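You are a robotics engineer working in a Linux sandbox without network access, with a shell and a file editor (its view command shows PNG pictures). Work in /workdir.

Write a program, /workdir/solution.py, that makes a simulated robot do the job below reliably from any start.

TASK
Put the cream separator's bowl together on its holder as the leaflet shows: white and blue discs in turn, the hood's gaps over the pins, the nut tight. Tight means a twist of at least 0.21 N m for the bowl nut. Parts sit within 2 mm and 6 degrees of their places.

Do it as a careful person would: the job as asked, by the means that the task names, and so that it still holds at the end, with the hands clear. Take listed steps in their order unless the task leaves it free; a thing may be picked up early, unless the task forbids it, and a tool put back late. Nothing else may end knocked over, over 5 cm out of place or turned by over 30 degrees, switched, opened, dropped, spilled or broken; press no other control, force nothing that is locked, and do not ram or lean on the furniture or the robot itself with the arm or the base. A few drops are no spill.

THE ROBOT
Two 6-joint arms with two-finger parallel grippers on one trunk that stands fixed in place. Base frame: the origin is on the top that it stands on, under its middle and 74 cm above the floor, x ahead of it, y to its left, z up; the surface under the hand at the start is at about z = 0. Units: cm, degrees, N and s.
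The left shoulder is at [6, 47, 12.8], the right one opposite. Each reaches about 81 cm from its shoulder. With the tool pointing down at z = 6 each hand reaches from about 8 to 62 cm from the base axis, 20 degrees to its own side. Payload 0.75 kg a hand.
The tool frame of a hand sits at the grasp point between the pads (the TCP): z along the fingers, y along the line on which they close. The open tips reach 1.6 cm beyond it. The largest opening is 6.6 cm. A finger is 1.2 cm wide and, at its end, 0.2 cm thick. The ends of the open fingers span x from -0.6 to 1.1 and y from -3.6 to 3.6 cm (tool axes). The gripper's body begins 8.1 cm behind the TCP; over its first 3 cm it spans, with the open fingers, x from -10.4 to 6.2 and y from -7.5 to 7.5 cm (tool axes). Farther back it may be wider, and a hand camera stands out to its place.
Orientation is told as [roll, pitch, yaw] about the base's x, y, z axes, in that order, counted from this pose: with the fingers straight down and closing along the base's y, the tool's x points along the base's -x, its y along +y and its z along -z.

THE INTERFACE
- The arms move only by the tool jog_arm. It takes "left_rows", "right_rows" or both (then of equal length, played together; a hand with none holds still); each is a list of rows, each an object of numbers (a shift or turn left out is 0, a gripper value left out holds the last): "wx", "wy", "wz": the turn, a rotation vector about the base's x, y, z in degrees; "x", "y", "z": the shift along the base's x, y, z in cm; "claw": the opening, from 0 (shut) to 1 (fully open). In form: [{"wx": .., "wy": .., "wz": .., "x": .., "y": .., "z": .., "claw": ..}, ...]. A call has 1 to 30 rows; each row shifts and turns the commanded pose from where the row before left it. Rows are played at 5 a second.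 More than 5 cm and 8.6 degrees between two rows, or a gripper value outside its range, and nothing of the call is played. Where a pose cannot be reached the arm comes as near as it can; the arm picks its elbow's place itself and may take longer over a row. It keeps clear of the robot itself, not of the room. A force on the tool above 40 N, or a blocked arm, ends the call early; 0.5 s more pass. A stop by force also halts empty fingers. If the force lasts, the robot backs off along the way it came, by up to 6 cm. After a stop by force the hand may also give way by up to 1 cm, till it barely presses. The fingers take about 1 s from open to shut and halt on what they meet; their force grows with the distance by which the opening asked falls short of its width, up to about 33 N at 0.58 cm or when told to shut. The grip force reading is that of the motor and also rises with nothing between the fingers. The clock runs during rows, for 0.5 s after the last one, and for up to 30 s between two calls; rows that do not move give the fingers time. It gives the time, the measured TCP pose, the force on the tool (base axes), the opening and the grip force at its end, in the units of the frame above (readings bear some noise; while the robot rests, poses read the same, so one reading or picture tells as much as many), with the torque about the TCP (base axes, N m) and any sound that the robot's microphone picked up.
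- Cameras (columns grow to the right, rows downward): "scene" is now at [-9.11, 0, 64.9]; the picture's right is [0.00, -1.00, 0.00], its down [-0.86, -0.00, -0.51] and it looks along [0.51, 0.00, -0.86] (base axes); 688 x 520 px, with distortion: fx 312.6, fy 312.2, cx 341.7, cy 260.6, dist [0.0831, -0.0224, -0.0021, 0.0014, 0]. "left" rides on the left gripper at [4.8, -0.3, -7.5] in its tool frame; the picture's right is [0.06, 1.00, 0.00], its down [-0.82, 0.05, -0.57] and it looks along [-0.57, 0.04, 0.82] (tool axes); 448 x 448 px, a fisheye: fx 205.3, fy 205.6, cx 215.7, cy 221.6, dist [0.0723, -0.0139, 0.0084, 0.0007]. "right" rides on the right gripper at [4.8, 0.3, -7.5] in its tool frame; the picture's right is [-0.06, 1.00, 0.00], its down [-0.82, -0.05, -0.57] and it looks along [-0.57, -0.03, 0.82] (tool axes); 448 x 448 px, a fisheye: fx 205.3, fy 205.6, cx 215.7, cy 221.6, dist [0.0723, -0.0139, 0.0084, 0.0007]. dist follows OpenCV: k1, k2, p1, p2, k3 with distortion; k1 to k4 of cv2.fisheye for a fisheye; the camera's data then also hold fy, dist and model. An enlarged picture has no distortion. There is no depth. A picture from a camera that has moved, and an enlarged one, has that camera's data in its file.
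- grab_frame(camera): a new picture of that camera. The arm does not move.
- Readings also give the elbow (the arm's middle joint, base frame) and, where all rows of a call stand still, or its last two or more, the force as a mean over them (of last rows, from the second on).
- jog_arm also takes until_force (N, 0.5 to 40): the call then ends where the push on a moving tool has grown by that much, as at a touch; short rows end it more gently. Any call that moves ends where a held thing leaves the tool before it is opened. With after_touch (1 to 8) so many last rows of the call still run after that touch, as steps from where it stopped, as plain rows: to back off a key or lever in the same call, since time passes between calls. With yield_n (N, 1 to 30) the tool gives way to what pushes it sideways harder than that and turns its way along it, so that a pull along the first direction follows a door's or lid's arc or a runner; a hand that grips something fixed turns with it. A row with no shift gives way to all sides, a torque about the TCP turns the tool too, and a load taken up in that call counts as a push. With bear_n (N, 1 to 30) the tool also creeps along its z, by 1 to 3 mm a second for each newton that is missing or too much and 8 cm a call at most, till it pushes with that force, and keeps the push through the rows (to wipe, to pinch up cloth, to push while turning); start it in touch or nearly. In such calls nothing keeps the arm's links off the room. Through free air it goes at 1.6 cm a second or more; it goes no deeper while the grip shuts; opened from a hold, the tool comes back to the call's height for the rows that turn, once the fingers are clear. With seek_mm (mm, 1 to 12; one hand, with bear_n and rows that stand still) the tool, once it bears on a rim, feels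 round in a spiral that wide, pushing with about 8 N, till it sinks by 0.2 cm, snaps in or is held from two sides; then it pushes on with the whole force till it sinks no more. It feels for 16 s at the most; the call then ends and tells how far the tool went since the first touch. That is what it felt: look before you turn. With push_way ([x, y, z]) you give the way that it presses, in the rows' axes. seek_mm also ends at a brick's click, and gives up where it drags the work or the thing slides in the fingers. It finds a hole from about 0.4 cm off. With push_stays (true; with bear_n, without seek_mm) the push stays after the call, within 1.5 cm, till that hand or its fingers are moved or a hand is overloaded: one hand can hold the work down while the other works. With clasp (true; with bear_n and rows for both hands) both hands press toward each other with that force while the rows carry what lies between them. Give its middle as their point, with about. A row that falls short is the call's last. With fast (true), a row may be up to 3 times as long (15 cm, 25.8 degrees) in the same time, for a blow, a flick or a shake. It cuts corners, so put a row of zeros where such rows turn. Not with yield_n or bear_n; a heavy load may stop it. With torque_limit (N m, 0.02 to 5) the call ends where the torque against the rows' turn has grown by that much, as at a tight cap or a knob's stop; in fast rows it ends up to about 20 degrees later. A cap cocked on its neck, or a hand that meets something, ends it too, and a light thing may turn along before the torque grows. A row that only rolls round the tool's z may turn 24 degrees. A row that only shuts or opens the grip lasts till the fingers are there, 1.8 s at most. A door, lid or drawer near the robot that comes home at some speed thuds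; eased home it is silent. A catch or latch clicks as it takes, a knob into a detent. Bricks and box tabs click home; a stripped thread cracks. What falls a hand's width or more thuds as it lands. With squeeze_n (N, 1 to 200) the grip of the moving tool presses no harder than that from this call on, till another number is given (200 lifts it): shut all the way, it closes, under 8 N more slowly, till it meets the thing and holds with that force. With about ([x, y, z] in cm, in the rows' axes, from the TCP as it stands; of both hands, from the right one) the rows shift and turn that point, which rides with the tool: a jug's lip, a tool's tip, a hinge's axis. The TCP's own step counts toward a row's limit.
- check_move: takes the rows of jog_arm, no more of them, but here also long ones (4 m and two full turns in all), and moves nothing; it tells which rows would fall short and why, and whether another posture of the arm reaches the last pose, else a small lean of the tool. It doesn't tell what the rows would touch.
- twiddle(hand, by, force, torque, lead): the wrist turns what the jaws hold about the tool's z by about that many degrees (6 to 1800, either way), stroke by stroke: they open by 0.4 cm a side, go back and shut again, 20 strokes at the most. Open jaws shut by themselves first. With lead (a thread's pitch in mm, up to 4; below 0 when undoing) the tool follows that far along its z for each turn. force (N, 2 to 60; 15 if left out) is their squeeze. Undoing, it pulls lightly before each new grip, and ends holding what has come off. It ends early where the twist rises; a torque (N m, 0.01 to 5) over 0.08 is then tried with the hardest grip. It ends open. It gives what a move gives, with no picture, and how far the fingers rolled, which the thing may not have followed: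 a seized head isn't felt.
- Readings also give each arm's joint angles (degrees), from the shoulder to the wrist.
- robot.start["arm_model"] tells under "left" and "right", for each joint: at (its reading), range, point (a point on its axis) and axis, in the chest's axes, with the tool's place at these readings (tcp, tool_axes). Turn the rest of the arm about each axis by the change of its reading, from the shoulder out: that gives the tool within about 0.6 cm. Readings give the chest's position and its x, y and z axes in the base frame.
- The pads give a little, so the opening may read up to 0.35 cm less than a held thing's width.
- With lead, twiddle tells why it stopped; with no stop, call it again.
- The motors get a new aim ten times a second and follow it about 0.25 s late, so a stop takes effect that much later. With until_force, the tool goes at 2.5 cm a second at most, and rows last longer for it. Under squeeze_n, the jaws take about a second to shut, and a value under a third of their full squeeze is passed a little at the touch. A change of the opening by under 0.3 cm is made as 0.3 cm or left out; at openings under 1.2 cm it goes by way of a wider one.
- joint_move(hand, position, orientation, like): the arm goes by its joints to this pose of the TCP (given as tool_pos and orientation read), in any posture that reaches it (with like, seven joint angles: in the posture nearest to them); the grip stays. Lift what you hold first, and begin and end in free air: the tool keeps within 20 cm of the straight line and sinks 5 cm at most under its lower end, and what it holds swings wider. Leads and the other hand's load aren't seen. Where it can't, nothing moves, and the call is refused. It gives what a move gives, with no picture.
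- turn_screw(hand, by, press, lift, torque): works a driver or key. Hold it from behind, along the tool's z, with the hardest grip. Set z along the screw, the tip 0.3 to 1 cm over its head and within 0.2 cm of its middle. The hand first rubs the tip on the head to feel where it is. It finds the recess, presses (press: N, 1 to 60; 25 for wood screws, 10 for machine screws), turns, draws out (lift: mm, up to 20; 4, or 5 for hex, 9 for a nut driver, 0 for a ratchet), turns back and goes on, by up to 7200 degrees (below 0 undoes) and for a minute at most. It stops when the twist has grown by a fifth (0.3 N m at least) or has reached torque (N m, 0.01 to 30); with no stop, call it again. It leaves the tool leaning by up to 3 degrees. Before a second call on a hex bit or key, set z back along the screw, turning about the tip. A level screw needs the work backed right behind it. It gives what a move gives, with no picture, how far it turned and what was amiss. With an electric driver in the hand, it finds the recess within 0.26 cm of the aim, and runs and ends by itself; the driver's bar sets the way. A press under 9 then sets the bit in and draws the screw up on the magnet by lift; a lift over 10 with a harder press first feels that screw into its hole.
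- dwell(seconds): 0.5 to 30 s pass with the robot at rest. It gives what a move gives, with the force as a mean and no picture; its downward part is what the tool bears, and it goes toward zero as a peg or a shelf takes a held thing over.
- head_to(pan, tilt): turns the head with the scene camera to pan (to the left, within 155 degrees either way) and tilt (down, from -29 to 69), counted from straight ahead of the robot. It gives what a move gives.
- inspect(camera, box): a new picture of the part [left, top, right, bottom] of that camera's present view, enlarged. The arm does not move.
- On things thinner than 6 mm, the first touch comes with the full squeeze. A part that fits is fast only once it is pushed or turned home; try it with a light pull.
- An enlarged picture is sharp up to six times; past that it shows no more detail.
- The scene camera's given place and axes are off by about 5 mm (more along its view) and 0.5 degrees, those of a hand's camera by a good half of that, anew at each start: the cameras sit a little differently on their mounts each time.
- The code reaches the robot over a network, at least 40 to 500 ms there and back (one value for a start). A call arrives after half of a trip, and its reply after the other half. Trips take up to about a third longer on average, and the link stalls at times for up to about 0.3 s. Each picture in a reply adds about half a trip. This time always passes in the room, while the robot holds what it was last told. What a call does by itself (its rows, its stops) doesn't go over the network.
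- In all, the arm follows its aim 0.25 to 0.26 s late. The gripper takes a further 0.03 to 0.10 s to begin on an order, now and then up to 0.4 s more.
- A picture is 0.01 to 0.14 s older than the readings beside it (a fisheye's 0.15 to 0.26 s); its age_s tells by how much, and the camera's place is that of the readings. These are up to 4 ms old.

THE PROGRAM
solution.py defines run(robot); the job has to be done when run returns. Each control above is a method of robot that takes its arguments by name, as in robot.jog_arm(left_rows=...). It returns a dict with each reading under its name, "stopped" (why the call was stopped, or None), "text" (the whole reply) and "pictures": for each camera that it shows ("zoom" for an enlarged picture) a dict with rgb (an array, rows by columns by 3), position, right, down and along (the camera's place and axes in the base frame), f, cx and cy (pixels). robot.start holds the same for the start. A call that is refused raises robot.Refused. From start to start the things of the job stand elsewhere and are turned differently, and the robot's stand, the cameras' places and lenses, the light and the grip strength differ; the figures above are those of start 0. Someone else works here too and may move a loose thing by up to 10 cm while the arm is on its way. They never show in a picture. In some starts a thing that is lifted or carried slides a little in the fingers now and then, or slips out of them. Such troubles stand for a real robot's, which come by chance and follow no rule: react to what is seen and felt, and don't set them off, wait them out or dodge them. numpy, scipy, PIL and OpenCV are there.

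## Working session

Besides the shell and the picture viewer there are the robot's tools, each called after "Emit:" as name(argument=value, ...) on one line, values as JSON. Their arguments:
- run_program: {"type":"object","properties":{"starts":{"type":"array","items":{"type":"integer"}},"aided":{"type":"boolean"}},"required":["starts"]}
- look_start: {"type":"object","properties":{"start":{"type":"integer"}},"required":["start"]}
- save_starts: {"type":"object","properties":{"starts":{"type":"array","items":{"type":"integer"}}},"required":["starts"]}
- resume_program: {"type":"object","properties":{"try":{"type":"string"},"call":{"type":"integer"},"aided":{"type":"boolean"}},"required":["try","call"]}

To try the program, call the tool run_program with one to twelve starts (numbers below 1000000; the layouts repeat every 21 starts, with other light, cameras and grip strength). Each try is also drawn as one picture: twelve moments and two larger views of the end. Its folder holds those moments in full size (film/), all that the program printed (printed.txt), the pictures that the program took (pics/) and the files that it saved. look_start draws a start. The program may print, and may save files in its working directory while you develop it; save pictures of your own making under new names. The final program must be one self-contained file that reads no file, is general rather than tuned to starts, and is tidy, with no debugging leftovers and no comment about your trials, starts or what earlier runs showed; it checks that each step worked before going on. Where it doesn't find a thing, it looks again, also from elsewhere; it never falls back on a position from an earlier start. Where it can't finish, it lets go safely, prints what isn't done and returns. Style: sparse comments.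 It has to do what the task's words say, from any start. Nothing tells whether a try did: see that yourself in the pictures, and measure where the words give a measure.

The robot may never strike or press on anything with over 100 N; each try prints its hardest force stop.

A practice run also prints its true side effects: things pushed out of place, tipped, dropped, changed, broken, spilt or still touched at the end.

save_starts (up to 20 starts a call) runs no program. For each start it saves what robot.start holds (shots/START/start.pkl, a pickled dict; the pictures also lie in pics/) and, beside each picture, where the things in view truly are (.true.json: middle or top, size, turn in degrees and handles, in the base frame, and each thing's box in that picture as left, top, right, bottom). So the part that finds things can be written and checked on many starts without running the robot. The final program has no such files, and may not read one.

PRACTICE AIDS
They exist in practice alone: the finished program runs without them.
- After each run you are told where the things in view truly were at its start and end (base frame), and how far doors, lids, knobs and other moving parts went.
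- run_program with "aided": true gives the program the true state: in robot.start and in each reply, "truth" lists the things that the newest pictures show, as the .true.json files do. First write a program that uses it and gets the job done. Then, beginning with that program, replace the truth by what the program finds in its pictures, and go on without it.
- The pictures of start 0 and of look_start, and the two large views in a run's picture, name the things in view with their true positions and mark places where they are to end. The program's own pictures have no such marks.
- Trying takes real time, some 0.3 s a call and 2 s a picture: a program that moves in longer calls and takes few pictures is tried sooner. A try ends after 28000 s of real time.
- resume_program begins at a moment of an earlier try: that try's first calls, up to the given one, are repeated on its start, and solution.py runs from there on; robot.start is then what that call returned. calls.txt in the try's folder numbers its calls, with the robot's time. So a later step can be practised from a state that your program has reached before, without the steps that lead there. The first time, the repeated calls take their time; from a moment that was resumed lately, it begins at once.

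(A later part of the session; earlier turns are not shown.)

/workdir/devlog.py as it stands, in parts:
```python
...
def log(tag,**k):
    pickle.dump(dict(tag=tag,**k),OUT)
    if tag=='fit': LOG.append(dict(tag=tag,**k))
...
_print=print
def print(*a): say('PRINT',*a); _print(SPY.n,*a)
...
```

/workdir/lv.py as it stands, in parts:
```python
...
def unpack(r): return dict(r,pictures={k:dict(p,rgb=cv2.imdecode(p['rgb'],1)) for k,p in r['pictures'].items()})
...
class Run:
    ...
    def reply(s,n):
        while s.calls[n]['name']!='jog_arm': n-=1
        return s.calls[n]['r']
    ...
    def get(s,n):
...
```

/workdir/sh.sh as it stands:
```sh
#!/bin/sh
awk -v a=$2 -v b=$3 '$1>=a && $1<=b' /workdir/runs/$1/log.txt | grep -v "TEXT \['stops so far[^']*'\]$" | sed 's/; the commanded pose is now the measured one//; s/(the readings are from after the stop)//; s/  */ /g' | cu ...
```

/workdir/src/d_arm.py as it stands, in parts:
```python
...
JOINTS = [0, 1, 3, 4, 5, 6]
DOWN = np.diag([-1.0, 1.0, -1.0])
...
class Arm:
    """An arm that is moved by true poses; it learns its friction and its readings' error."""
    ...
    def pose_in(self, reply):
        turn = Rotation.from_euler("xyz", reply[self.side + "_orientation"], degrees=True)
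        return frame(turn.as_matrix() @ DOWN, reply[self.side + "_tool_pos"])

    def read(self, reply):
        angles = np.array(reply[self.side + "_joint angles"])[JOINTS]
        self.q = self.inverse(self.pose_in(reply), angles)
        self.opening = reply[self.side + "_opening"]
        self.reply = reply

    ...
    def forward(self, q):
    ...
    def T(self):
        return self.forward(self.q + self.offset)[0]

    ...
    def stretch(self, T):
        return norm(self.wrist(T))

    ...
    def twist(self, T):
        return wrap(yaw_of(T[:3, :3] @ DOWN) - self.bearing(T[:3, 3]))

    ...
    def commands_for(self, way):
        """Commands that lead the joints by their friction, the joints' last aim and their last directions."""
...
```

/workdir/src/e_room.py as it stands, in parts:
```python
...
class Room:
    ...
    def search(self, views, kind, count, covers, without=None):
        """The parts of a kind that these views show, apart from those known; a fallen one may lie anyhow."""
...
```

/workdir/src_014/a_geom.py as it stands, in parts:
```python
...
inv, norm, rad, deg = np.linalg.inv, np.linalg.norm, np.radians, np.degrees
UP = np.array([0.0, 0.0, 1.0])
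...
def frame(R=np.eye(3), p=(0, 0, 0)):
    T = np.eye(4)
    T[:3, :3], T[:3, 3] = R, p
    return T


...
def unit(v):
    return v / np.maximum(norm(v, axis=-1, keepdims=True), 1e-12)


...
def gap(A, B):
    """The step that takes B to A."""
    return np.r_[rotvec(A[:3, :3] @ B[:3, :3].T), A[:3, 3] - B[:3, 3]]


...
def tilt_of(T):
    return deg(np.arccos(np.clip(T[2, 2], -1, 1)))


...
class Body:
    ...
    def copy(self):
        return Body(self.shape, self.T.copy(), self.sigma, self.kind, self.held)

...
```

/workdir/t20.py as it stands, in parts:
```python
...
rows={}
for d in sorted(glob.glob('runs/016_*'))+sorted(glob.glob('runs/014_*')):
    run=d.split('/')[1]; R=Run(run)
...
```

View /workdir/pics/a.png

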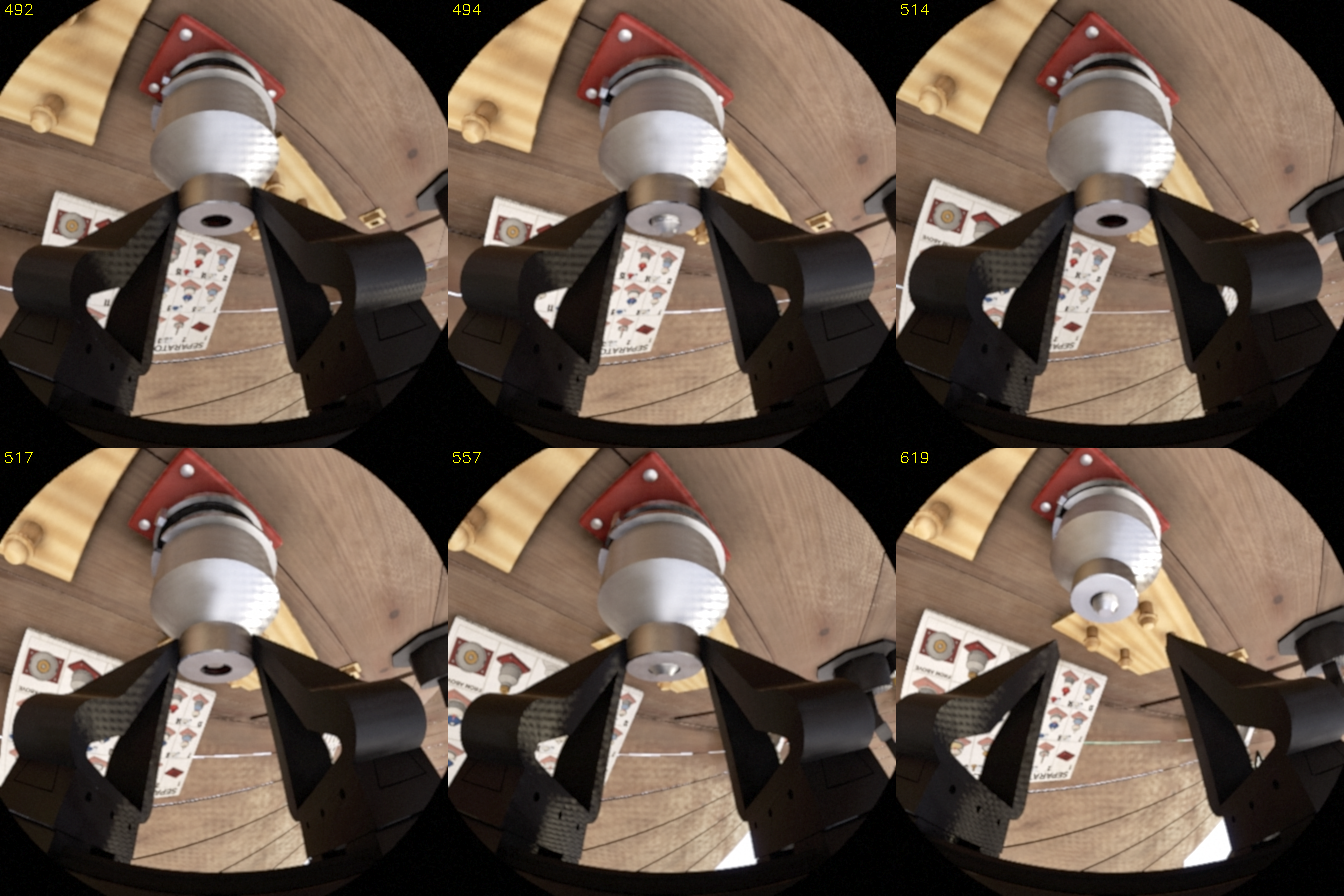

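```bash
cd /workdir && export OMP_NUM_THREADS=1 && cat > t21.py <<'E'
from lv import *
import glob,re
for d in sorted(glob.glob('runs/016_*')):
    run=d.split('/')[1]; R=Run(run); T=open(d+'/log.txt').read().split('\n'); o=[]
    for i,l in enumerate(T):
        m=re.match(r'(\d+) \d+s lowered to ([\d.]+)',l)
        if not m: continue
        n=int(m[1]); j=n
        while R.calls[j]['name']!='jog_arm': j-=1
        side=[k for k in R.calls[j]['k'] if 'rows' in k][0][:-5]
        p1=np.array(R.calls[j]['r'][side+'_tool_pos']); p0=np.array(R.reply(j-1)[side+'_tool_pos'])
        rows=R.calls[j]['k'][side+'_rows']; dc=np.array([[r.get(k,0) for k in 'xyz'] for r in rows]).sum(0)
        u=unit((p0-(6,47 if side=='left' else -47,0))*(1,1,0)); w=np.cross(UP,u)
        name=re.search(r'held (\w+)',T[i-1]); name=name[1] if name else '?'
        o.append(f"{n}:{name[:4]}{side[0]} {(p1-p0)@u:+.2f},{(p1-p0)@w:+.2f}({dc@u:+.2f})")
    print(run,' | '.join(o))
E
python3 t21.py
```

```text
016_start21 47:basel -0.04,+0.02(-0.01) | 73:ringr +0.19,+0.05(+0.16) | 79:ringr +0.09,-0.05(-0.38)
016_start23 45:basel +0.10,+0.08(-0.01) | 70:ringr -0.20,+0.02(-0.40) | 75:ringr +0.06,+0.12(-0.48) | 107:coner +0.11,+0.01(+0.02) | 135:whitr -0.05,-0.16(-0.02) | 155:bluer +0.11,-0.05(+0.04) | 178:whitr -0.12,-0.12(-0.09) | 221:bluer +0.13,-0.01(+0.10) | 251:whitr -0.08,-0.08(-0.34) | 279:bluel +0.13,-0.08(+0.13) | 309:whitl +0.02,-0.11(-0.23) | 338:bluel +0.08,-0.06(+0.18) | 360:whitl +0.05,-0.05(+0.06) | 388:topr +0.04,-0.04(-0.32) | 416:hoodr +0.10,-0.03(-0.12) | 425:hoodr +0.08,+0.15(+0.10) | 465:nutr +0.05,-0.04(+0.09)
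016_start24 49:basel +0.08,-0.12(+0.06) | 88:ringr +0.15,+0.12(+0.26) | 94:ringr +0.06,+0.12(-0.29) | 122:conel -0.04,+0.12(+0.23) | 143:whitl -0.09,+0.33(+0.06) | 170:bluel -0.02,+0.30(-0.09) | 200:whitl +0.00,+0.38(+0.12) | 228:bluel +0.09,+0.34(+0.00) | 254:whitl +0.02,+0.26(+0.06) | 274:bluel +0.02,+0.24(+0.02) | 298:whitl -0.05,+0.20(+0.11) | 345:bluer +0.09,+0.00(-0.01) | 379:whitr +0.15,+0.21(-0.15) | 403:topr +0.12,+0.13(+0.30) | 443:hoodr +0.26,+0.23(+0.25) | 454:hoodr +0.17,+0.02(+0.15) | 514:nutr +0.12,+0.02(-0.09)
016_start25 48:basel +0.00,+0.14(-0.00) | 73:ringr -0.15,+0.10(-0.37) | 95:ringr +0.05,+0.05(-0.49) | 128:conel -0.04,+0.03(-0.16) | 155:whitl -0.14,+0.14(-0.21) | 184:bluel +0.13,+0.16(+0.04) | 197:bluel +0.07,+0.10(-0.18) | 227:whitl -0.18,+0.16(+0.02) | 261:bluel +0.10,+0.06(-0.23) | 291:whitl +0.07,+0.11(+0.10) | 321:bluer -0.02,-0.38(-0.21) | 438:bluer +0.01,-0.03(+0.10)
016_start28 53:basel +0.06,-0.01(+0.00) | 80:ringr +0.01,+0.11(-0.15) | 91:ringr +0.08,+0.00(+0.03)
016_start30 52:basel +0.20,-0.10(-0.16) | 80:ringr +0.12,-0.02(+0.13) | 88:ringr +0.07,+0.04(-0.04)
016_start31 78:basel +0.03,+0.02(-0.50) | 108:ringr -0.04,-0.05(+0.16) | 119:ringr -0.06,-0.03(-0.34) | 148:conel -0.03,+0.03(+0.25) | 173:whitl +0.01,+0.03(+0.10) | 203:bluel -0.09,+0.12(-0.00) | 232:whitl +0.07,+0.11(+0.03) | 261:bluel +0.21,+0.07(+0.06) | 300:whitl -0.08,-0.06(-0.32) | 335:bluel +0.13,+0.05(-0.29) | 360:whitl +0.06,-0.02(+0.00) | 394:bluer -0.08,+0.01(+0.07) | 419:whitr -0.03,+0.08(+0.03) | 444:topr -0.00,-0.04(+0.11) | 470:hoodr +0.20,-0.04(+0.45) | 489:hoodr +0.00,+0.04(+0.09) | 529:nutr -0.07,+0.03(-0.34)
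016_start32 84:basel +0.16,-0.00(+0.01) | 173:ringr -0.24,-0.04(-0.59) | 196:ringr -0.11,-0.00(-0.16)
016_start36 57:basel +0.25,-0.05(-0.29) | 87:ringr +0.06,-0.19(-0.10) | 95:ringr +0.02,+0.16(-0.37) | 121:conel +0.16,+0.02(+0.12) | 147:whitl +0.12,-0.09(-0.18) | 171:bluel +0.07,+0.01(+0.10) | 195:whitl +0.13,-0.02(-0.18) | 239:bluel -0.06,-0.03(-0.24) | 265:whitl -0.04,-0.04(+0.08) | 290:bluer +0.21,+0.23(-0.11) | 316:whitr -0.07,+0.09(+0.10) | 345:bluer +0.07,+0.07(-0.08) | 375:whitr +0.13,+0.08(+0.23) | 400:topr +0.09,+0.18(+0.05) | 427:hoodr +0.34,+0.28(+0.62) | 434:hoodr +0.06,+0.07(+0.15) | 464:nutr -0.06,+0.04(-0.10)
016_start37 129:basel +0.42,+0.05(-0.34) | 155:basel -0.26,-0.06(-0.68) | 184:ringr +0.04,+0.22(-0.27) | 191:ringr -0.06,-0.09(-0.22)
016_start38 49:basel +0.15,-0.02(-0.32) | 92:ringr +0.10,+0.11(-0.09) | 102:ringr -0.03,-0.00(+0.03) | 144:conel +0.08,+0.15(-0.13) | 170:whitl -0.03,+0.01(-0.22) | 213:bluel -0.03,+0.05(+0.14) | 238:whitl +0.01,+0.15(+0.06) | 263:bluel +0.03,+0.18(+0.00) | 285:whitl +0.02,+0.19(-0.27) | 320:bluer +0.03,-0.07(+0.08) | 351:whitr -0.02,+0.14(-0.16) | 373:bluer +0.14,-0.06(-0.22) | 414:whitr +0.06,+0.14(-0.26) | 449:topr +0.07,-0.01(+0.07) | 482:hoodr +0.19,+0.02(+0.20) | 494:hoodr +0.32,+0.25(-0.19) | 517:hoodr +0.46,-0.01(+0.04) | 534:hoodr +0.37,-0.18(-0.16) | 557:hoodr +0.10,+0.08(+0.11) | 571:hoodr -0.02,+0.15(+0.12) | 585:hoodr -0.03,+0.06(+0.22) | 601:hoodr +0.33,+0.22(-0.27) | 615:hoodr +0.40,+0.14(-0.10) | 680:nutr +0.06,-0.07(+0.18)
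016_start39 52:basel +0.14,-0.02(-0.12) | 78:ringr -0.11,-0.08(-0.26) | 83:ringr +0.00,+0.04(-0.14) | 113:conel +0.13,-0.11(+0.22) | 135:whitl -0.02,-0.08(+0.12) | 159:bluel +0.10,-0.04(+0.22) | 187:whitl -0.02,-0.02(+0.12) | 210:bluel +0.03,-0.09(+0.15) | 243:whitl +0.09,-0.00(+0.14) | 271:bluer -0.03,+0.16(+0.05) | 298:whitr -0.03,+0.16(+0.01) | 323:bluer -0.04,+0.06(-0.23) | 347:whitr -0.06,+0.18(-0.39) | 372:topr +0.06,+0.08(-0.10) | 399:hoodr -0.08,+0.03(+0.02) | 403:hoodr +0.00,+0.09(-0.05) | 436:nutr +0.08,+0.02(+0.08)
```

```bash
cd /workdir && ./sh.sh 016_start37 28 125 190
```

```text
29 73s sight 0.8 base s0.63 L0.67 [30.57 36.01 -0.76] y65 t1.2 true [31.2, 36.3, 5.3] err [-0.64 -0.4 -0.76] y-116 t0
32 77s claw 0.0 1.27 26.8
35 79s picked 1.25 ('base s0.42 L0.44 [30.33 36.16 1.29] y60 t1.2 true [30.9, 36.3, 6.6] err [-0.6 -0.04 -0.01] y-123 t1', array([ 2.18, -0.01, 7.97]))
39 90s watch#38 seen 63 sup 0.89 jump 0.1 [-0.2 0.33 0.11] | held base s0.39 L0.45 [ 21.6 -10.03 2.74] y87 t1.6 true [21.3, -9.8, 8.1] err [ 0.16 -0.17 -0.06] y-94 t3
44 97s watch#44 seen 71 sup 0.72 jump 0.1 [-0.27 0.5 0.11] | held base s0.57 L0.55 [ 21.65 -10.26 3.01] y87 t1.8 true [21.6, -9.9, 8.4] err [ 0.17 -0.25 -0.09] y-91 t5
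49 104s watch#49 seen 67 sup 0.64 jump 0.1 [-0.51 0.82 -0.01] | held base s0.56 L0.53 [21.58 -9.91 3.49] y90 t0.8 true [21.4, -9.6, 8.9] err [ 0.23 -0.24 -0.11] y-87 t4
54 110s watch#54 seen 108 sup 0.48 jump 0.3 [-0.67 1.02 0.16] | held base s0.57 L0.55 [21.24 -8.27 0.17] y90 t8.7 true [21.8, -10.7, 8.3] err [-0.28 1.68 -2.9 ] y-89 t4
59 118s watch#59 seen 103 sup 0.84 jump 0.3 [-0.28 0.61 -0.06] | held base s0.62 L0.55 [ 23.09 -12.38 3.78] y89 t8.8 true [22.3, -11.5, 9.0] err [ 0.3 -0.23 0.02] y-91 t8
63 126s PRINT Setback: the base does not come over the bowl's middle
67 135s PRINT Setback: the left arm fell short of its aim
70 139s TEXT ['left hand out of reach, approached as far as the arm can: row 9 (row 9: joint 5 at its end (1 is at the shoulder); short by 0.4 cm and 2.0 degrees)']
71 140s TEXT ['left hand out of reach, approached as far as the arm can: row 3 (row 3: joint 5 at its end (1 is at the shoulder); short by 0.4 cm and 0.0 degrees)']
71 140s PRINT Setback: the left arm fell short of its aim
81 160s claw 3.5 3.46 0.0
83 161s seat 0 base s0.00 L0.00 [34.02 21.96 0.45] y1 t28.7 true [30.4, 35.8, 5.3] err [ 1.1 -13.53 -0.2 ] y-114 t0 sup 0.26 lastL 0.20
83 161s PRINT Setback: the base is not in its seat
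85 165s claw 3.5 3.46 0.1
86 165s grip base left twist -66 lean 15
89 170s sight 2.5 base s0.66 L0.66 [30.07 35.5 -0.86] y67 t0.8 true [30.4, 35.8, 5.3] err [-0.36 -0.37 -0.87] y-114 t0
90 170s grip base left twist -64 lean 15
96 179s sight 0.8 base s0.63 L0.62 [29.74 35.65 -0.69] y66 t2.5 true [30.4, 35.8, 5.3] err [-0.68 -0.38 -0.7 ] y-114 t0
100 186s claw 0.0 1.27 27.0
103 187s picked 1.27 ('base s0.53 L0.59 [28.3 35.8 3.33] y66 t3.5 true [29.1, 36.1, 9.5] err [-0.48 -0.31 -0.88] y-114 t4', array([ 1.72, -0.01, 6.46]))
107 197s watch#106 seen 74 sup 0.72 jump 0.1 [-0.05 0.05 0.09] | held base s0.60 L0.56 [ 20.05 -10.55 3.47] y91 t0.6 true [19.6, -10.1, 8.8] err [ 0.42 -0.4 -0.03] y-89 t1
112 204s watch#112 seen 79 sup 0.66 jump 0.0 [-0.05 -0.02 0.12] | held base s0.57 L0.61 [21.73 -9.6 2.84] y91 t3.9 true [21.5, -9.4, 8.2] err [ 0.36 -0.53 -0.07] y-89 t4
117 210s watch#117 seen 76 sup 0.68 jump 0.1 [-0.01 -0.12 0.13] | held base s0.59 L0.61 [ 21.81 -10.11 3.19] y91 t0.4 true [21.4, -9.6, 8.6] err [ 0.42 -0.54 -0.11] y-89 t0
122 216s watch#122 seen 81 sup 0.69 jump 0.1 [ 0.01 -0.1 0.11] | held base s0.60 L0.62 [ 21.89 -10.72 3.19] y88 t0.9 true [21.5, -10.1, 8.6] err [ 0.39 -0.54 -0.11] y-90 t1
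```

```bash
cd /workdir && export OMP_NUM_THREADS=1 && cp -r src src_016 && cat > rp.py <<'E'
# offline replay: python3 rp.py SRC RUN LAST ; prints the arm's tracking
import sys,glob,pickle,os
src,runname,last=sys.argv[1],sys.argv[2],int(sys.argv[3]); first=int(sys.argv[4]) if len(sys.argv)>4 else 0
os.makedirs('/tmp/rp',exist_ok=True); os.chdir('/tmp/rp')
for f in sorted(glob.glob(f'/workdir/{src}/[a-f]_*.py'))+['/workdir/devlog.py']: exec(compile(open(f).read(),f,'exec'))
REPLAY=(runname,last)
class Stop(BaseException): pass
class Rb:
    start={}
    class Refused(Exception): pass
    def __getattr__(s,n):
        def g(**k): raise Stop
        return g
_f=Arm.follow
def follow(s,way,free=True,opening=None):
    c,aim,lead=s.commands_for(way); q0=s.q.copy()
    try: _f(s,way,free,opening)
    finally:
        if SPY.n>=first: _print(SPY.n,s.side[0],len(way),'d',aim-q0,'miss',aim-s.q,'lead',lead.round(1),'sag',s.sag,'fr',s.friction, 'err',gap(way[-1],s.T)[3:])
Arm.follow=follow
np.set_printoptions(precision=2,suppress=True,linewidth=300,floatmode='fixed',sign='+')
try: run(Rb())
except Stop: pass
E
python3 rp.py src_016 016_start37 130 | sed 's/+0\./+./g; s/-0\./-./g' | cut -c1-290
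```

```text
1 r 24 d [-61.63 -33.72 +32.33  -.03  +.17 -41.32] miss [-.23 +.88 -.22 +.10 -.16 +.18] lead [-1.00 -1.00 +1.00 +1.00 +1.00 -1.00] sag [-.10 +.62 -.10 +.04 -.07 +.08] fr [+.25 +.06 +.39 +.10 +.06 +.18] err [+.26 -.16 -.25]
3 l 30 d [-73.15 -45.04 +48.89  +.04  -5.19 -52.74] miss [-.06 +1.08 -.63 -.10 -.15 -.07] lead [-1.00 -1.00 +1.00 +1.00 +1.00 -1.00] sag [-.03 +.76 -.44 -.04 -.07 -.03] fr [+.23 +.06 +.38 +.08 +.06 +.21] err [+.42 +.22 -.12]
14 r 31 d [+86.35 +21.32  +1.49  +.08 -42.31  +.21] miss [+.26 -.64 +.54 -.08 -.41 -.35] lead [+1.00 +1.00 -1.00 +.90 -1.00 +1.00] sag [+.02 +.17 +.28 +.01 -.25 -.08] fr [+.28 +.03 +.36 +.09 +.10 +.14] err [-.21 -.08 +.16]
17 r 31 d [-84.46 -20.21  -2.67  -2.81 +42.43  +1.75] miss [-.08 +.04 -.11 +.05 +.12 +.03] lead [-1.00 -1.00 -1.00 -1.00 +1.00 +1.00] sag [-.02 +.19 +.23 +.04 -.20 -.06] fr [+.29 +.03 +.37 +.09 +.11 +.15] err [-.00 -.01 +.04]
19 l 46 d [+94.49 +60.22 -56.49  -.09 -23.43  -.06] miss [-.18 -.84 +.97 +.08 -.54 +.06] lead [+1.00 +1.00 -1.00 -1.00 +1.00 +.40] sag [-.11 +.17 +.24 -.01 -.44 -.02] fr [+.21 +.03 +.35 +.07 +.03 +.21] err [+.11 +.20 +.31]
23 l 31 d [-60.57 -52.76 +70.12  +9.02  -.10 -73.35] miss [+.24 +.20 +.02 -.07 +.29 +.10] lead [-1.00 -1.00 +1.00 -1.00 +1.00 -1.00] sag [+.00 +.26 +.25 -.04 -.31 +.02] fr [+.18 +.03 +.35 +.08 +.06 +.20] err [-.15 -.07 -.12]
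27 l 3 d [+2.31 +.61 +2.73 -.77 -3.27 +1.61] miss [+.14 -.07 +.18 +.01 -.18 +.01] lead [+1.00 +1.00 +1.00 -1.00 -1.00 +1.00] sag [+.06 +.23 +.33 -.04 -.39 +.03] fr [+.19 +.03 +.37 +.08 +.09 +.20] err [-.06 -.05 -.05]
28 l 7 d [ -.06  +7.50  +7.80  +3.12 -14.73  -5.43] miss [-.07 +.10 -.12 +.27 +.28 -.58] lead [-1.00 +1.00 +1.00 +1.00 -1.00 -1.00] sag [+.03 +.28 +.28 +.09 -.27 -.38] fr [+.20 +.04 +.36 +.11 +.05 +.24] err [-.02 -.05 +.02]
30 l 2 d [+.54 -.51 -.09 -.67 +.98 +.82] miss [+.13 +.05 -.07 +.03 -.14 +.48] lead [+1.00 -1.00 -1.00 -1.00 +1.00 +1.00] sag [+.09 +.30 +.25 +.10 -.33 -.16] fr [+.22 +.04 +.37 +.10 +.03 +.27] err [+.06 -.08 +.01]
31 l 2 d [+.13 +.05 -.07 +.03 -.14 +.48] miss [-.05 +.04 +.05 +.00 +.04 +.01] lead [+1.00 +1.00 -1.00 +1.00 -1.00 +1.00] sag [+.07 +.32 +.27 +.10 -.31 -.16] fr [+.21 +.04 +.36 +.10 +.03 +.27] err [-.04 +.03 -.04]
33 l 5 d [+.00 -4.90 -4.32 -1.97 +8.86 +3.21] miss [-.14 -.22 -.21 -.06 +.03 +.60] lead [+1.00 -1.00 -1.00 -1.00 +1.00 +1.00] sag [+.01 +.22 +.17 +.07 -.30 +.26] fr [+.20 +.07 +.38 +.11 +.03 +.31] err [+.15 +.04 +.20]
37 l 38 d [+60.97 +61.60 -96.03 -20.13 +27.54 +98.62] miss [+.01 +.18 -.99 -.28 +.65 -.07] lead [-1.00 +1.00 -1.00 +1.00 +1.00 -1.00] sag [+.01 +.30 -.52 -.05 +.16 +.23] fr [+.19 +.09 +.42 +.08 +.07 +.32] err [+.10 -.04 +.36]
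40 l 3 d [-.69 +4.41 -9.32 +.90 +6.02 +1.74] miss [+.02 -1.05 +2.93 -.02 -1.00 -.18] lead [-1.00 +1.00 -1.00 +1.00 +1.00 +1.00] sag [+.02 -.43 +.88 -.06 -.54 +.14] fr [+.19 +.05 +.38 +.08 +.03 +.29] err [-.11 +.38 -.54]
41 l 3 d [+.02 -1.05 +2.93 -.02 -1.00 -.18] miss [+.01 -.03 +.02 +.15 -.53 +.10] lead [+.30 -1.00 +1.00 -1.00 -1.00 -1.00] sag [+.02 -.45 +.89 +.01 -.91 +.19] fr [+.19 +.06 +.39 +.06 +.07 +.28] err [-.02 -.19 +.04]
42 l 2 d [+.01 -.03 +.02 +.15 -.53 +.10] miss [-.03 -.26 +.70 -.02 -.44 +.09] lead [+1.00 -1.00 +1.00 +1.00 -1.00 +1.00] sag [+.01 -.56 +1.38 -.00 -1.11 +.23] fr [+.19 +.09 +.42 +.06 +.11 +.29] err [+.03 +.04 -.11]
43 l 2 d [-.03 -.26 +.70 -.02 -.44 +.09] miss [-.01 +.79 -1.67 -.17 +1.27 -.17] lead [-1.00 -1.00 +1.00 -1.00 -1.00 +1.00] sag [+.00 -.01 +.22 -.08 -.22 +.15] fr [+.19 +.05 +.39 +.08 +.07 +.27] err [+.07 +.02 +.07]
45 l 3 d [+.77 +3.62 -7.26 -2.18 +4.78 +2.90] miss [+.04 +.37 -.57 +.09 +.73 -.35] lead [+1.00 +1.00 -1.00 -1.00 +1.00 +1.00] sag [+.02 +.16 -.18 -.04 +.30 -.01] fr [+.20 +.09 +.42 +.07 +.11 +.24] err [-.10 +.09 -.11]
46 l 2 d [+.04 +.37 -.57 +.09 +.73 -.35] miss [+.02 -.08 -.84 -.07 +.52 -.15] lead [+1.00 +1.00 -1.00 +1.00 +1.00 -1.00] sag [+.03 +.12 -.77 -.07 +.66 -.08] fr [+.20 +.08 +.46 +.06 +.14 +.25] err [+.01 -.03 +.54]
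47 l 2 d [+.02 -.08 -.84 -.07 +.52 -.15] miss [+.01 -1.22 +4.75 +.15 -3.05 +.83] lead [+1.00 -.50 -1.00 -1.00 +1.00 -1.00] sag [+.04 -.33 +.63 -.00 -.74 +.50] fr [+.20 +.10 +.42 +.04 +.11 +.22] err [-.07 +.04 -1.26]
48 l 3 d [+.01 -1.22 +4.75 +.15 -3.05 +.83] miss [+.00 +1.08 -1.13 -.01 +.50 -.56] lead [+1.00 -1.00 +1.00 +1.00 -1.00 +1.00] sag [+.04 +.43 -.16 -.01 -.39 +.11] fr [+.20 +.06 +.39 +.04 +.07 +.18] err [+.03 -.11 -.51]
50 l 3 d [+.10 +3.95 -6.96 -.52 +3.50 -.82] miss [+.09 +.58 -1.19 -.50 +1.31 -.23] lead [+1.00 +1.00 -1.00 -1.00 +1.00 -1.00] sag [+.08 +.84 -1.00 -.23 +.53 +.01] fr [+.21 +.10 +.42 +.07 +.11 +.21] err [+.04 +.17 +.01]
51 l 2 d [+.09 +.58 -1.19 -.50 +1.31 -.23] miss [+.05 +.38 -1.07 +.00 +.39 -.22] lead [+1.00 +1.00 -1.00 -1.00 +1.00 -1.00] sag [+.10 +1.01 -1.75 -.23 +.70 -.09] fr [+.22 +.13 +.46 +.07 +.14 +.24] err [-.02 -.14 +.19]
52 l 2 d [+.05 +.38 -1.07 +.00 +.39 -.22] miss [-.01 +.99 +.40 -.03 +.70 -.17] lead [+1.00 +1.00 -1.00 -.50 +1.00 -1.00] sag [+.10 +1.70 -1.57 -.24 +1.19 -.17] fr [+.22 +.17 +.42 +.08 +.18 +.26] err [-.06 +.32 -1.31]
53 l 3 d [-.01 +.99 +.40 -.03 +.70 -.17] miss [-.13 -2.00 -2.41 +.33 -.10 +.35] lead [+.40 +1.00 +1.00 -1.00 +1.00 -1.00] sag [+.08 +.31 -2.97 -.09 +1.15 -.01] fr [+.21 +.13 +.39 +.04 +.17 +.22] err [+.19 -.71 +3.42]
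55 l 4 d [ +.43  -8.13 +10.18  -1.30 -10.62  +1.47] miss [+.10 -1.02 +3.48 -.11 -1.74 +.51] lead [+1.00 -1.00 +1.00 -1.00 -1.00 +1.00] sag [+.12 -.41 -1.57 -.13 -.07 +.34] fr [+.23 +.17 +.42 +.05 +.20 +.26] err [-.18 +.43 -.89]
56 l 3 d [+.10 -1.02 +3.48 -.11 -1.74 +.51] miss [+.07 +.60 +.61 -.17 +.41 -.10] lead [+1.00 -1.00 +1.00 -1.00 -1.00 +1.00] sag [+.15 +.01 -1.14 -.21 +.12 +.30] fr [+.23 +.13 +.46 +.07 +.17 +.25] err [-.08 +.31 -1.02]
57 l 3 d [+.07 +.60 +.61 -.17 +.41 -.10] miss [-.09 -.16 +1.08 +.18 -.45 -.04] lead [+1.00 +1.00 +1.00 -1.00 +1.00 -1.00] sag [+.11 -.06 -.39 -.13 -.08 +.28] fr [+.22 +.11 +.50 +.05 +.13 +.25] err [-.02 +.19 -.46]
58 l 2 d [-.09 -.16 +1.08 +.18 -.45 -.04] miss [-.09 -.10 +.77 +.03 -.46 -.08] lead [-1.00 -1.00 +1.00 +1.00 -1.00 -1.00] sag [+.07 -.11 +.15 -.12 -.29 +.24] fr [+.24 +.12 +.53 +.05 +.17 +.26] err [+.06 +.10 -.32]
60 l 4 d [ -1.02  +9.08 -17.37  +3.54 +16.29  -1.53] miss [-.01 +4.01 -5.31 -.13 +2.75 -1.13] lead [-1.00 -1.00 +1.00 +1.00 -1.00 +1.00] sag [+.07 +1.29 -1.25 -.17 +1.11 -.55] fr [+.24 +.09 +.50 +.04 +.13 +.22] err [+.22 -.64 -1.18]
61 l 3 d [ -.01  +8.86 -15.11  -.22  +7.68  -1.55] miss [ -.17 +15.11 -28.79  -.79 +14.11  -2.14] lead [-1.00 +1.00 -1.00 -1.00 +1.00 -1.00] sag [-.01 +2.69 -2.65 -.73 +2.51 -1.95] fr [+.26 +.12 +.53 +.07 +.17 +.26] err [+.87 -1.81 -.21]
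62 l 4 d [ -.17 +25.05 -48.86  -.98 +24.21  -2.99] miss [ -.42 +35.07 -69.52  -1.87 +34.09  -4.28] lead [-1.00 +1.00 -1.00 -1.00 +1.00 -1.00] sag [-.20 +3.00 -3.00 -2.03 +3.00 -3.00] fr [+.29 +.16 +.57 +.11 +.20 +.30] err [+2.24 -4.98 +1.16]
63 l 6 d [ -.42 +20.10 -39.30  -1.58 +18.89  -2.99] miss [+.26 +2.72 -8.16 +1.45 +2.67 +1.61] lead [-1.00 -1.00 +1.00 -1.00 -1.00 +1.00] sag [-.08 +3.00 -3.00 -1.02 +3.00 -1.87] fr [+.26 +.12 +.53 +.07 +.17 +.33] err [-.38 -1.59 +1.64]
63 Setback: the base does not come over the bowl's middle
66 l 10 d [ +.00  -.51 -16.67  -.11 +17.08  -1.72] miss [ +.24 +10.39 -26.78  -.63 +11.53  -1.44] lead [+.00 +1.00 -1.00 -1.00 +1.00 -1.00] sag [-.08 +3.00 -3.00 -1.46 +3.00 -2.88] fr [+.26 +.16 +.57 +.11 +.20 +.37] err [+1.17 -4.60 +4.87]
67 l 14 d [ -2.48 +15.69 -18.60 +11.21 +12.37  +3.31] miss [ +.18  +4.50 -11.49  +1.44  +4.15  +2.60] lead [+1.00 -1.00 +1.00 -1.00 -1.00 -1.00] sag [+.00 +3.00 -3.00 -.46 +3.00 -1.48] fr [+.28 +.12 +.53 +.07 +.17 +.33] err [+1.14 -6.54 +2.88]
67 Setback: the left arm fell short of its aim
70 l 11 d [ -.00  -5.21 -10.57  +.14 +15.76  +.66] miss [ -.20  +7.75 -23.51  +.86 +11.94  +1.93] lead [-.00 +1.00 -1.00 +1.00 +1.00 +1.00] sag [+.00 +3.00 -3.00 -.46 +3.00 -1.48] fr [+.28 +.12 +.53 +.07 +.17 +.33] err [+1.20 -4.13 +5.55]
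71 l 14 d [ -2.26 +30.13 -46.13  +8.91 +20.34  +7.05] miss [ -2.25 +30.58 -45.59  +8.58 +19.97  +7.01] lead [+1.00 +1.00 -1.00 +1.00 +1.00 +1.00] sag [+.00 +3.00 -3.00 -.46 +3.00 -1.48] fr [+.28 +.12 +.53 +.07 +.17 +.33] err [ +2.97 -11.28  -4.06]
71 Setback: the left arm fell short of its aim
74 l 29 d [-32.56 -32.89 +74.10 -23.71 -21.51 -49.23] miss [+1.43 -.44 +4.41 -1.35 -3.79 +1.59] lead [-1.00 +1.00 +1.00 +1.00 -1.00 +1.00] sag [+.98 +2.80 -1.60 -1.40 +1.60 -.36] fr [+.25 +.09 +.57 +.04 +.20 +.37] err [-.79 +.45 -1.60]
75 l 4 d [+1.43 +.50 +5.22 -1.26 -5.42 +2.21] miss [+.32 -.11 +2.82 -.55 -2.49 +.76] lead [+1.00 +1.00 +1.00 -1.00 -1.00 +1.00] sag [+1.13 +2.75 -.20 -1.78 +.20 +.17] fr [+.28 +.08 +.60 +.07 +.24 +.40] err [-.48 +.50 -1.12]
76 l 3 d [+.32 -.11 +2.82 -.55 -2.49 +.76] miss [+.23 +.04 +1.37 -.18 -1.03 +.08] lead [+1.00 -1.00 +1.00 -1.00 -1.00 +1.00] sag [+1.23 +2.77 +.76 -1.86 -.52 +.21] fr [+.31 +.07 +.64 +.10 +.27 +.41] err [-.32 +.23 -.56]
77 l 3 d [+.23 +.04 +1.37 -.18 -1.03 +.08] miss [+.12 +.08 +.13 +.12 -.03 +.05] lead [+1.00 +.30 +1.00 -1.00 -1.00 +1.00] sag [+1.28 +2.78 +.82 -1.81 -.54 +.23] fr [+.33 +.07 +.66 +.08 +.28 +.42] err [-.10 -.04 -.09]
78 l 2 d [+.12 +.08 +.13 +.12 -.03 +.05] miss [-.01 +.07 -.08 +.10 +.06 +.01] lead [+1.00 +1.00 +1.00 +1.00 -1.00 +1.00] sag [+1.28 +2.81 +.78 -1.77 -.51 +.23] fr [+.32 +.08 +.65 +.09 +.27 +.42] err [-.01 -.03 -.01]
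79 l 8 d [-.01 +3.20 +1.95 +.27 -4.78 +1.82] miss [-.04 +.89 -.19 -.22 -.43 +.35] lead [+.50 +1.00 +1.00 +1.00 -1.00 +1.00] sag [+1.28 +2.81 +.78 -1.77 -.51 +.23] fr [+.32 +.08 +.65 +.09 +.27 +.42] err [+.18 -.03 -.45]
82 l 3 d [-.00 -1.17 -.72 -.05 +1.78 -.65] miss [-.01 +.17 +.63 -.03 -.59 +.58] lead [-.00 -1.00 -1.00 -1.00 +1.00 -1.00] sag [+1.28 +2.89 +1.22 -1.78 -.92 +.64] fr [+.32 +.06 +.61 +.10 +.23 +.38] err [-.13 +.14 -.35]
83 Setback: the base is not in its seat
87 l 14 d [-26.36 -31.80 +19.60 +35.14 -29.44 -57.61] miss [+1.50 -2.23 +1.48 -1.30 -4.07 +.98] lead [-1.00 -1.00 +1.00 +1.00 +1.00 -1.00] sag [+2.33 +1.49 +2.26 -2.68 -2.32 +1.32] fr [+.29 +.10 +.65 +.06 +.20 +.35] err [+.40 -.23 +.16]
91 l 3 d [+2.93 -1.65 +3.24 -1.26 -6.60 +1.80] miss [+.46 -.88 +.53 -.43 -2.50 +.46] lead [+1.00 -1.00 +1.00 -1.00 -1.00 +1.00] sag [+2.53 +.88 +2.63 -2.88 -3.00 +1.53] fr [+.32 +.13 +.68 +.10 +.23 +.38] err [+.52 -.12 +.12]
92 l 3 d [+.46 -.88 +.53 -.43 -2.50 +.46] miss [+.46 -.21 +.13 -.39 -1.97 +.51] lead [+1.00 -1.00 +1.00 -1.00 -1.00 +1.00] sag [+2.74 +.78 +2.69 -3.00 -3.00 +1.88] fr [+.36 +.16 +.70 +.13 +.27 +.42] err [+.54 -.16 +.02]
93 l 2 d [+.46 -.21 +.13 -.39 -1.97 +.51] miss [+.26 +.05 -.14 -.24 -1.67 +.35] lead [+1.00 -1.00 +1.00 -1.00 -1.00 +1.00] sag [+2.86 +.80 +2.63 -3.00 -3.00 +2.04] fr [+.39 +.15 +.68 +.16 +.31 +.46] err [+.61 -.14 +.04]
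94 l 2 d [+.26 +.05 -.14 -.24 -1.67 +.35] miss [-.15 -.19 +.68 -.15 -1.78 -.17] lead [+1.00 +.60 -1.00 -1.00 -1.00 +1.00] sag [+2.79 +.75 +3.00 -3.00 -3.00 +1.97] fr [+.37 +.14 +.64 +.18 +.34 +.44] err [+.30 +.11 -.25]
95 l 7 d [ -.36  +7.28  +8.32  +2.72 -16.22  -5.55] miss [+.13 +.67 -.95 -.20 -2.24 +.25] lead [-1.00 +1.00 +1.00 +1.00 -1.00 -1.00] sag [+2.85 +1.22 +2.33 -3.00 -3.00 +2.08] fr [+.36 +.18 +.61 +.15 +.38 +.41] err [+1.28 -.19 +.10]
97 l 3 d [+1.74 +.07 -1.09 -2.71 -1.61 +3.63] miss [-.05 -.03 +.11 -.56 -1.91 +.68] lead [+1.00 +1.00 -1.00 -1.00 -1.00 +1.00] sag [+2.82 +1.20 +2.38 -3.00 -3.00 +2.56] fr [+.35 +.17 +.60 +.19 +.41 +.44] err [+.62 +.11 -.06]
98 l 2 d [-.05 -.03 +.11 -.56 -1.91 +.68] miss [+.05 +.12 -.37 -.43 -1.83 +.15] lead [-1.00 -.00 +1.00 -1.00 -1.00 +1.00] sag [+2.85 +1.20 +2.22 -3.00 -3.00 +2.62] fr [+.34 +.17 +.56 +.23 +.45 +.46] err [+.86 -.05 +.09]
99 l 3 d [+.05 +.12 -.37 -.43 -1.83 +.15] miss [-.11 +.05 +.25 -.27 -1.68 -.07] lead [+1.00 +1.00 -1.00 -1.00 -1.00 +1.00] sag [+2.80 +1.23 +2.33 -3.00 -3.00 +2.59] fr [+.33 +.18 +.53 +.26 +.49 +.45] err [+.45 +.09 -.14]
101 l 5 d [+.00 -4.75 -4.37 -1.60 +8.81 +2.87] miss [-.11 -.23 +.28 +.11 -2.17 -.43] lead [+1.00 -1.00 -1.00 -1.00 +1.00 +1.00] sag [+2.75 +1.12 +2.46 -2.95 -3.00 +2.39] fr [+.32 +.21 +.50 +.24 +.45 +.42] err [+.61 -.08 -.02]
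105 l 36 d [+58.22 +60.00 -89.13 -16.35 +16.56 +88.52] miss [-2.20 +3.48 -8.47 +1.44 +7.18 -3.11] lead [-1.00 +1.00 -1.00 +1.00 +1.00 -1.00] sag [+1.35 +2.52 +1.06 -1.95 -1.60 +.99] fr [+.35 +.24 +.53 +.28 +.49 +.45] err [+1.86 +.12 +.90]
108 l 3 d [-2.07 +1.49 -2.30 +.97 +1.23 -3.36] miss [-1.61 +2.22 -5.62 -.05 +5.54 -1.97] lead [-1.00 +1.00 -1.00 +1.00 +1.00 -1.00] sag [+.22 +3.00 -.34 -1.97 -.20 -.38] fr [+.39 +.28 +.57 +.27 +.52 +.49] err [+1.70 +.32 +.63]
109 l 3 d [-1.61 +2.22 -5.62 -.05 +5.54 -1.97] miss [+.19 +1.93 -5.03 +.35 +4.56 -.39] lead [-1.00 +1.00 -1.00 -1.00 +1.00 -1.00] sag [+.31 +3.00 -1.74 -1.81 +1.20 -.56] fr [+.37 +.32 +.60 +.24 +.56 +.52] err [-.22 -.30 +.65]
110 l 3 d [+.19 +1.93 -5.03 +.35 +4.56 -.39] miss [+.21 +1.58 -4.26 +.18 +3.05 -.22] lead [+1.00 +1.00 -1.00 +1.00 +1.00 -1.00] sag [+.40 +3.00 -3.00 -1.73 +2.60 -.66] fr [+.39 +.35 +.64 +.26 +.59 +.55] err [-.13 -.52 +.68]
111 l 3 d [+.21 +1.58 -4.26 +.18 +3.05 -.22] miss [+.09 +1.49 -3.40 +.12 +1.98 -.16] lead [+1.00 +1.00 -1.00 +1.00 +1.00 -1.00] sag [+.44 +3.00 -3.00 -1.67 +3.00 -.73] fr [+.40 +.39 +.68 +.27 +.63 +.57] err [+.01 -.52 +.35]
113 l 3 d [+.17 -2.66 +4.80 -.34 -6.01 -.53] miss [+.06 +.59 -.76 +.29 +.58 +.47] lead [+1.00 -1.00 +1.00 -1.00 -1.00 -1.00] sag [+.46 +3.00 -3.00 -1.54 +3.00 -.52] fr [+.41 +.35 +.64 +.24 +.59 +.53] err [-.12 -.11 -.21]
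114 l 2 d [+.06 +.59 -.76 +.29 +.58 +.47] miss [+.03 +.53 -.82 -.16 +.10 -.59] lead [+1.00 +1.00 -1.00 +1.00 +1.00 +1.00] sag [+.48 +3.00 -3.00 -1.61 +3.00 -.93] fr [+.41 +.39 +.68 +.22 +.61 +.50] err [+.08 -.25 -.04]
115 l 2 d [+.03 +.53 -.82 -.16 +.10 -.59] miss [+.03 +.49 -.73 +.01 +.25 +.31] lead [+1.00 +1.00 -1.00 -1.00 +1.00 -1.00] sag [+.49 +3.00 -3.00 -1.61 +3.00 -.79] fr [+.42 +.42 +.71 +.22 +.64 +.46] err [+.01 -.18 -.08]
116 l 2 d [+.03 +.49 -.73 +.01 +.25 +.31] miss [-.04 +.42 -.67 +.07 -.22 -.11] lead [+1.00 +1.00 -1.00 -.40 +1.00 +1.00] sag [+.47 +3.00 -3.00 -1.60 +2.90 -.84] fr [+.41 +.46 +.75 +.22 +.61 +.45] err [+.09 -.30 -.00]
118 l 2 d [-.08 +.21 -.34 +.24 -.28 -.60] miss [+.32 +.10 -.25 -.02 +.77 +.04] lead [-1.00 +1.00 -1.00 +1.00 -1.00 -1.00] sag [+.62 +3.00 -3.00 -1.61 +3.00 -.83] fr [+.38 +.47 +.78 +.22 +.57 +.45] err [-.35 +.07 -.03]
119 l 2 d [+.32 +.10 -.25 -.02 +.77 +.04] miss [-.08 +.13 -.36 +.06 +.15 +.19] lead [+1.00 +1.00 -1.00 -.70 +1.00 +.30] sag [+.58 +3.00 -3.00 -1.59 +3.00 -.80] fr [+.37 +.49 +.81 +.21 +.59 +.45] err [+.08 -.07 +.07]
120 l 2 d [-.08 +.13 -.36 +.06 +.15 +.19] miss [+.23 +.06 -.28 -.30 -.17 -.02] lead [-1.00 +1.00 -1.00 +1.00 +1.00 +1.00] sag [+.69 +3.00 -3.00 -1.72 +2.92 -.81] fr [+.34 +.50 +.85 +.18 +.57 +.44] err [-.10 -.20 +.13]
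121 l 2 d [+.23 +.06 -.28 -.30 -.17 -.02] miss [-.02 +.12 -.37 -.18 +1.18 +.01] lead [+1.00 +1.00 -1.00 -1.00 -1.00 +.20] sag [+.68 +3.00 -3.00 -1.80 +3.00 -.81] fr [+.34 +.51 +.88 +.20 +.54 +.44] err [+.02 +.27 -.02]
123 l 3 d [+.24 +.13 -.41 -.93 +1.24 +2.33] miss [-.21 +.15 -.43 +.49 -.15 -.19] lead [+1.00 +1.00 -1.00 -1.00 +1.00 +1.00] sag [+.58 +3.00 -3.00 -1.58 +2.93 -.90] fr [+.31 +.53 +.92 +.16 +.52 +.42] err [+.11 -.19 +.12]
124 l 2 d [-.21 +.15 -.43 +.49 -.15 -.19] miss [+.04 -.02 -.19 +.10 +1.24 +.50] lead [-1.00 +1.00 -1.00 +1.00 -1.00 -1.00] sag [+.60 +2.99 -3.00 -1.54 +3.00 -.55] fr [+.31 +.53 +.94 +.17 +.48 +.39] err [-.14 +.31 -.00]
125 l 2 d [+.04 -.02 -.19 +.10 +1.24 +.50] miss [-.09 +.11 -.43 +.03 +.49 -.66] lead [+1.00 +.80 -1.00 +1.00 +1.00 +1.00] sag [+.56 +3.00 -3.00 -1.52 +3.00 -1.01] fr [+.30 +.53 +.98 +.18 +.52 +.35] err [+.09 +.02 +.10]
126 l 2 d [-.09 +.11 -.43 +.03 +.49 -.66] miss [-.05 +.10 -.44 +.03 +.38 -.03] lead [-1.00 +1.00 -1.00 +1.00 +1.00 -1.00] sag [+.54 +3.00 -3.00 -1.51 +3.00 -1.03] fr [+.30 +.55 +1.00 +.18 +.55 +.35] err [+.06 -.02 +.13]
128 l 9 d [-.05 +.90 +2.40 -.08 -3.27 +.36] miss [+.08 +1.61 -.80 +.08 +1.60 +.38] lead [-1.00 +1.00 +1.00 -1.00 -1.00 +1.00] sag [+.54 +3.00 -3.00 -1.51 +3.00 -1.03] fr [+.30 +.55 +1.00 +.18 +.55 +.35] err [-.17 +.28 -1.36]
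130 l 4 d [ +.02  -6.06 +11.03  -.43 -11.73  -.06] miss [+.01 +.39 -.40 -.24 +.12 +1.11] lead [+.50 -1.00 +1.00 -1.00 -1.00 -1.00] sag [+.54 +3.00 -3.00 -1.51 +3.00 -1.03] fr [+.30 +.55 +1.00 +.18 +.55 +.35] err [+.08 -.10 -.16]
end: 130 calls 227s cpu 20
```

```bash
cd /workdir && export OMP_NUM_THREADS=1 && cat > t22.py <<'E'
from lv import *
import glob
class Rb: pass
for run in ('016_start37','016_start24','016_start38'):
    R=Run(run); rb=Rb(); rb.start=unpack(R.L[0]['r'])
    if run.endswith('37'): print(rb.start['arm_model']['left'])
    for side in ('left','right'):
        a=Arm(rb,side); E=[]
        for n,l in R.calls.items():
            if l['name']=='jog_arm' and side+'_rows' in l['k']:
                r=l['r']; q=np.array(r[side+'_joint angles'])[JOINTS]; T=a.pose_in(r); a.read(r)
                g=gap(T,a.forward(q)[0]); E.append(np.r_[deg(g[:3]),g[3:]])
                if run.endswith('37') and side=='left' and n in(33,37,40,41,47,48,53,60,61,62,105,110,120,128): print(n,q,a.q-q,round(a.stretch(T),1),g[3:],round(deg(a.twist(T))),round(tilt_of(T@frame(DOWN))))
        E=np.array(E); print(run,side,len(E),E.mean(0),E.std(0),abs(E).max(0))
E
python3 t22.py
```

```text
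{'at': [53.12, 22.56, 0.0, 61.35, -0.01, 97.44, 52.7], 'range': [[-175.0, 175.0], [-104.0, 70.0], [0.0, 0.0], [2.0, 178.0], [-175.0, 175.0], [-105.0, 126.0], [-175.0, 175.0]], 'point': [[6.0, 47.0, -4.8], [6.0, 47.0, 0.0], [6.0, 47.0, 0.0], [16.21, 33.4, 25.42], [28.14, 17.49, 27.55], [34.11, 9.53, 28.61], [33.96, 9.73, 18.14]], 'axis': [[0.0, 0.0, -1.0], [0.7999, 0.6002, 0.0], [0.0, 0.0, 0.0], [0.7999, 0.6002, 0.0], [-0.5968, 0.7954, -0.1062], [0.7999, 0.6002, 0.0002], [0.0139, -0.0188, 0.9997]], 'slides': [False, False, False, False, False, False, False], 'tcp': [33.84, 9.91, 8.64], 'tool_axes': [[-0.9999, 0.0064, 0.0132], [0.0066, 0.9998, 0.0188], [-0.0131, 0.0188, -0.9997]]}
33 [ 16.7 -12.3 129.6   8.6  61.  -73.5] [ 0.01 -0.07 -0.02  0.07  0.08  0.06] 31.0 [-0.02 -0.02  0.04] -64 8
37 [ 77.7  49.2  34.3 -11.2  88.1  25.2] [-0.03 -0.15  0.24  0.02 -0.14  0.05] 59.3 [0.02 0.02 0.03] 22 14
40 [ 77.   54.6  22.  -10.3  95.2  27.1] [-0.03 -0.09  0.28  0.04 -0.22  0.07] 60.3 [ 0.02 -0.01 -0.05] 25 13
41 [ 77.   53.6  25.  -10.4  94.6  26.8] [-0.03 -0.11  0.19 -0.02 -0.09  0.09] 60.1 [0.03 0.02 0.02] 25 12
47 [ 77.7  57.3  15.2 -12.4 100.4  29.2] [ 0.05  0.21 -0.32 -0.04  0.15  0.04] 60.6 [-0.04 -0.02 -0.05] 28 14
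48 [ 77.8  55.3  20.5 -12.2  97.1  30.5] [-0.04 -0.09  0.25 -0.07 -0.11  0.12] 60.4 [ 0.06  0.03 -0.04] 29 14
53 [ 78.   60.8  17.  -13.1 100.2  29.5] [-0.01  0.36 -0.79 -0.03  0.39 -0.04] 60.5 [ 0.02 -0.02  0.04] 28 13
60 [ 77.5  57.8  14.4 -10.8 103.6  30.6] [-0.    0.41 -0.84  0.01  0.37  0.01] 60.6 [-0.   -0.03  0.01] 30 11
61 [ 77.6  51.9  27.4 -10.2  97.5  31.1] [ 0.06  0.06 -0.16 -0.02  0.04  0.1 ] 60.0 [-0.05 -0.04  0.02] 29 11
62 [77.9 42.  47.8 -9.3 87.7 32.4] [ 0.01 -0.06  0.11 -0.03 -0.04  0.09] 57.5 [-0.    0.02  0.  ] 29 10
105 [79.1 44.3 47.7 -9.9 76.6 12. ] [-0.02  0.08 -0.14 -0.04  0.02 -0.03] 57.6 [ 0.05 -0.03  0.  ] 7 15
110 [76.8 44.3 49.4 -9.2 74.9  8.8] [-0.   -0.01  0.12  0.05 -0.1   0.03] 57.2 [-0.02  0.01 -0.06] 4 15
120 [76.8 41.4 54.1 -9.  69.9  7.7] [ 0.01  0.04 -0.03  0.03  0.07  0.07] 56.4 [-0.02  0.01 -0.03] 3 17
128 [ 77.2  40.7  57.5 -10.3  64.6  10.1] [ 0.02 -0.01 -0.11  0.09  0.   -0.01] 55.7 [-0.04 -0.05  0.07] 4 20
016_start37 left 106 [-0.04  0.01  0.02 -0.01 -0.01  0.  ] [0.05 0.05 0.05 0.03 0.02 0.03] [0.15 0.19 0.16 0.09 0.07 0.08]
016_start37 right 45 [-0.01 -0.02 -0.01 -0.02 -0.    0.02] [0.06 0.05 0.06 0.04 0.02 0.02] [0.19 0.13 0.13 0.08 0.05 0.07]
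016_start24 left 253 [ 0.    0.   -0.01  0.01 -0.01 -0.02] [0.05 0.04 0.05 0.03 0.02 0.03] [0.14 0.14 0.15 0.08 0.07 0.09]
016_start24 right 170 [ 0.04 -0.01  0.   -0.   -0.02  0.  ] [0.06 0.05 0.05 0.03 0.02 0.03] [0.19 0.17 0.13 0.07 0.07 0.08]
016_start38 left 184 [-0.   -0.01 -0.   -0.01 -0.01 -0.  ] [0.05 0.05 0.05 0.03 0.02 0.03] [0.14 0.16 0.15 0.07 0.07 0.09]
016_start38 right 355 [-0.03  0.01 -0.05 -0.01 -0.   -0.01] [0.06 0.05 0.05 0.03 0.02 0.03] [0.19 0.16 0.19 0.07 0.08 0.1 ]
```

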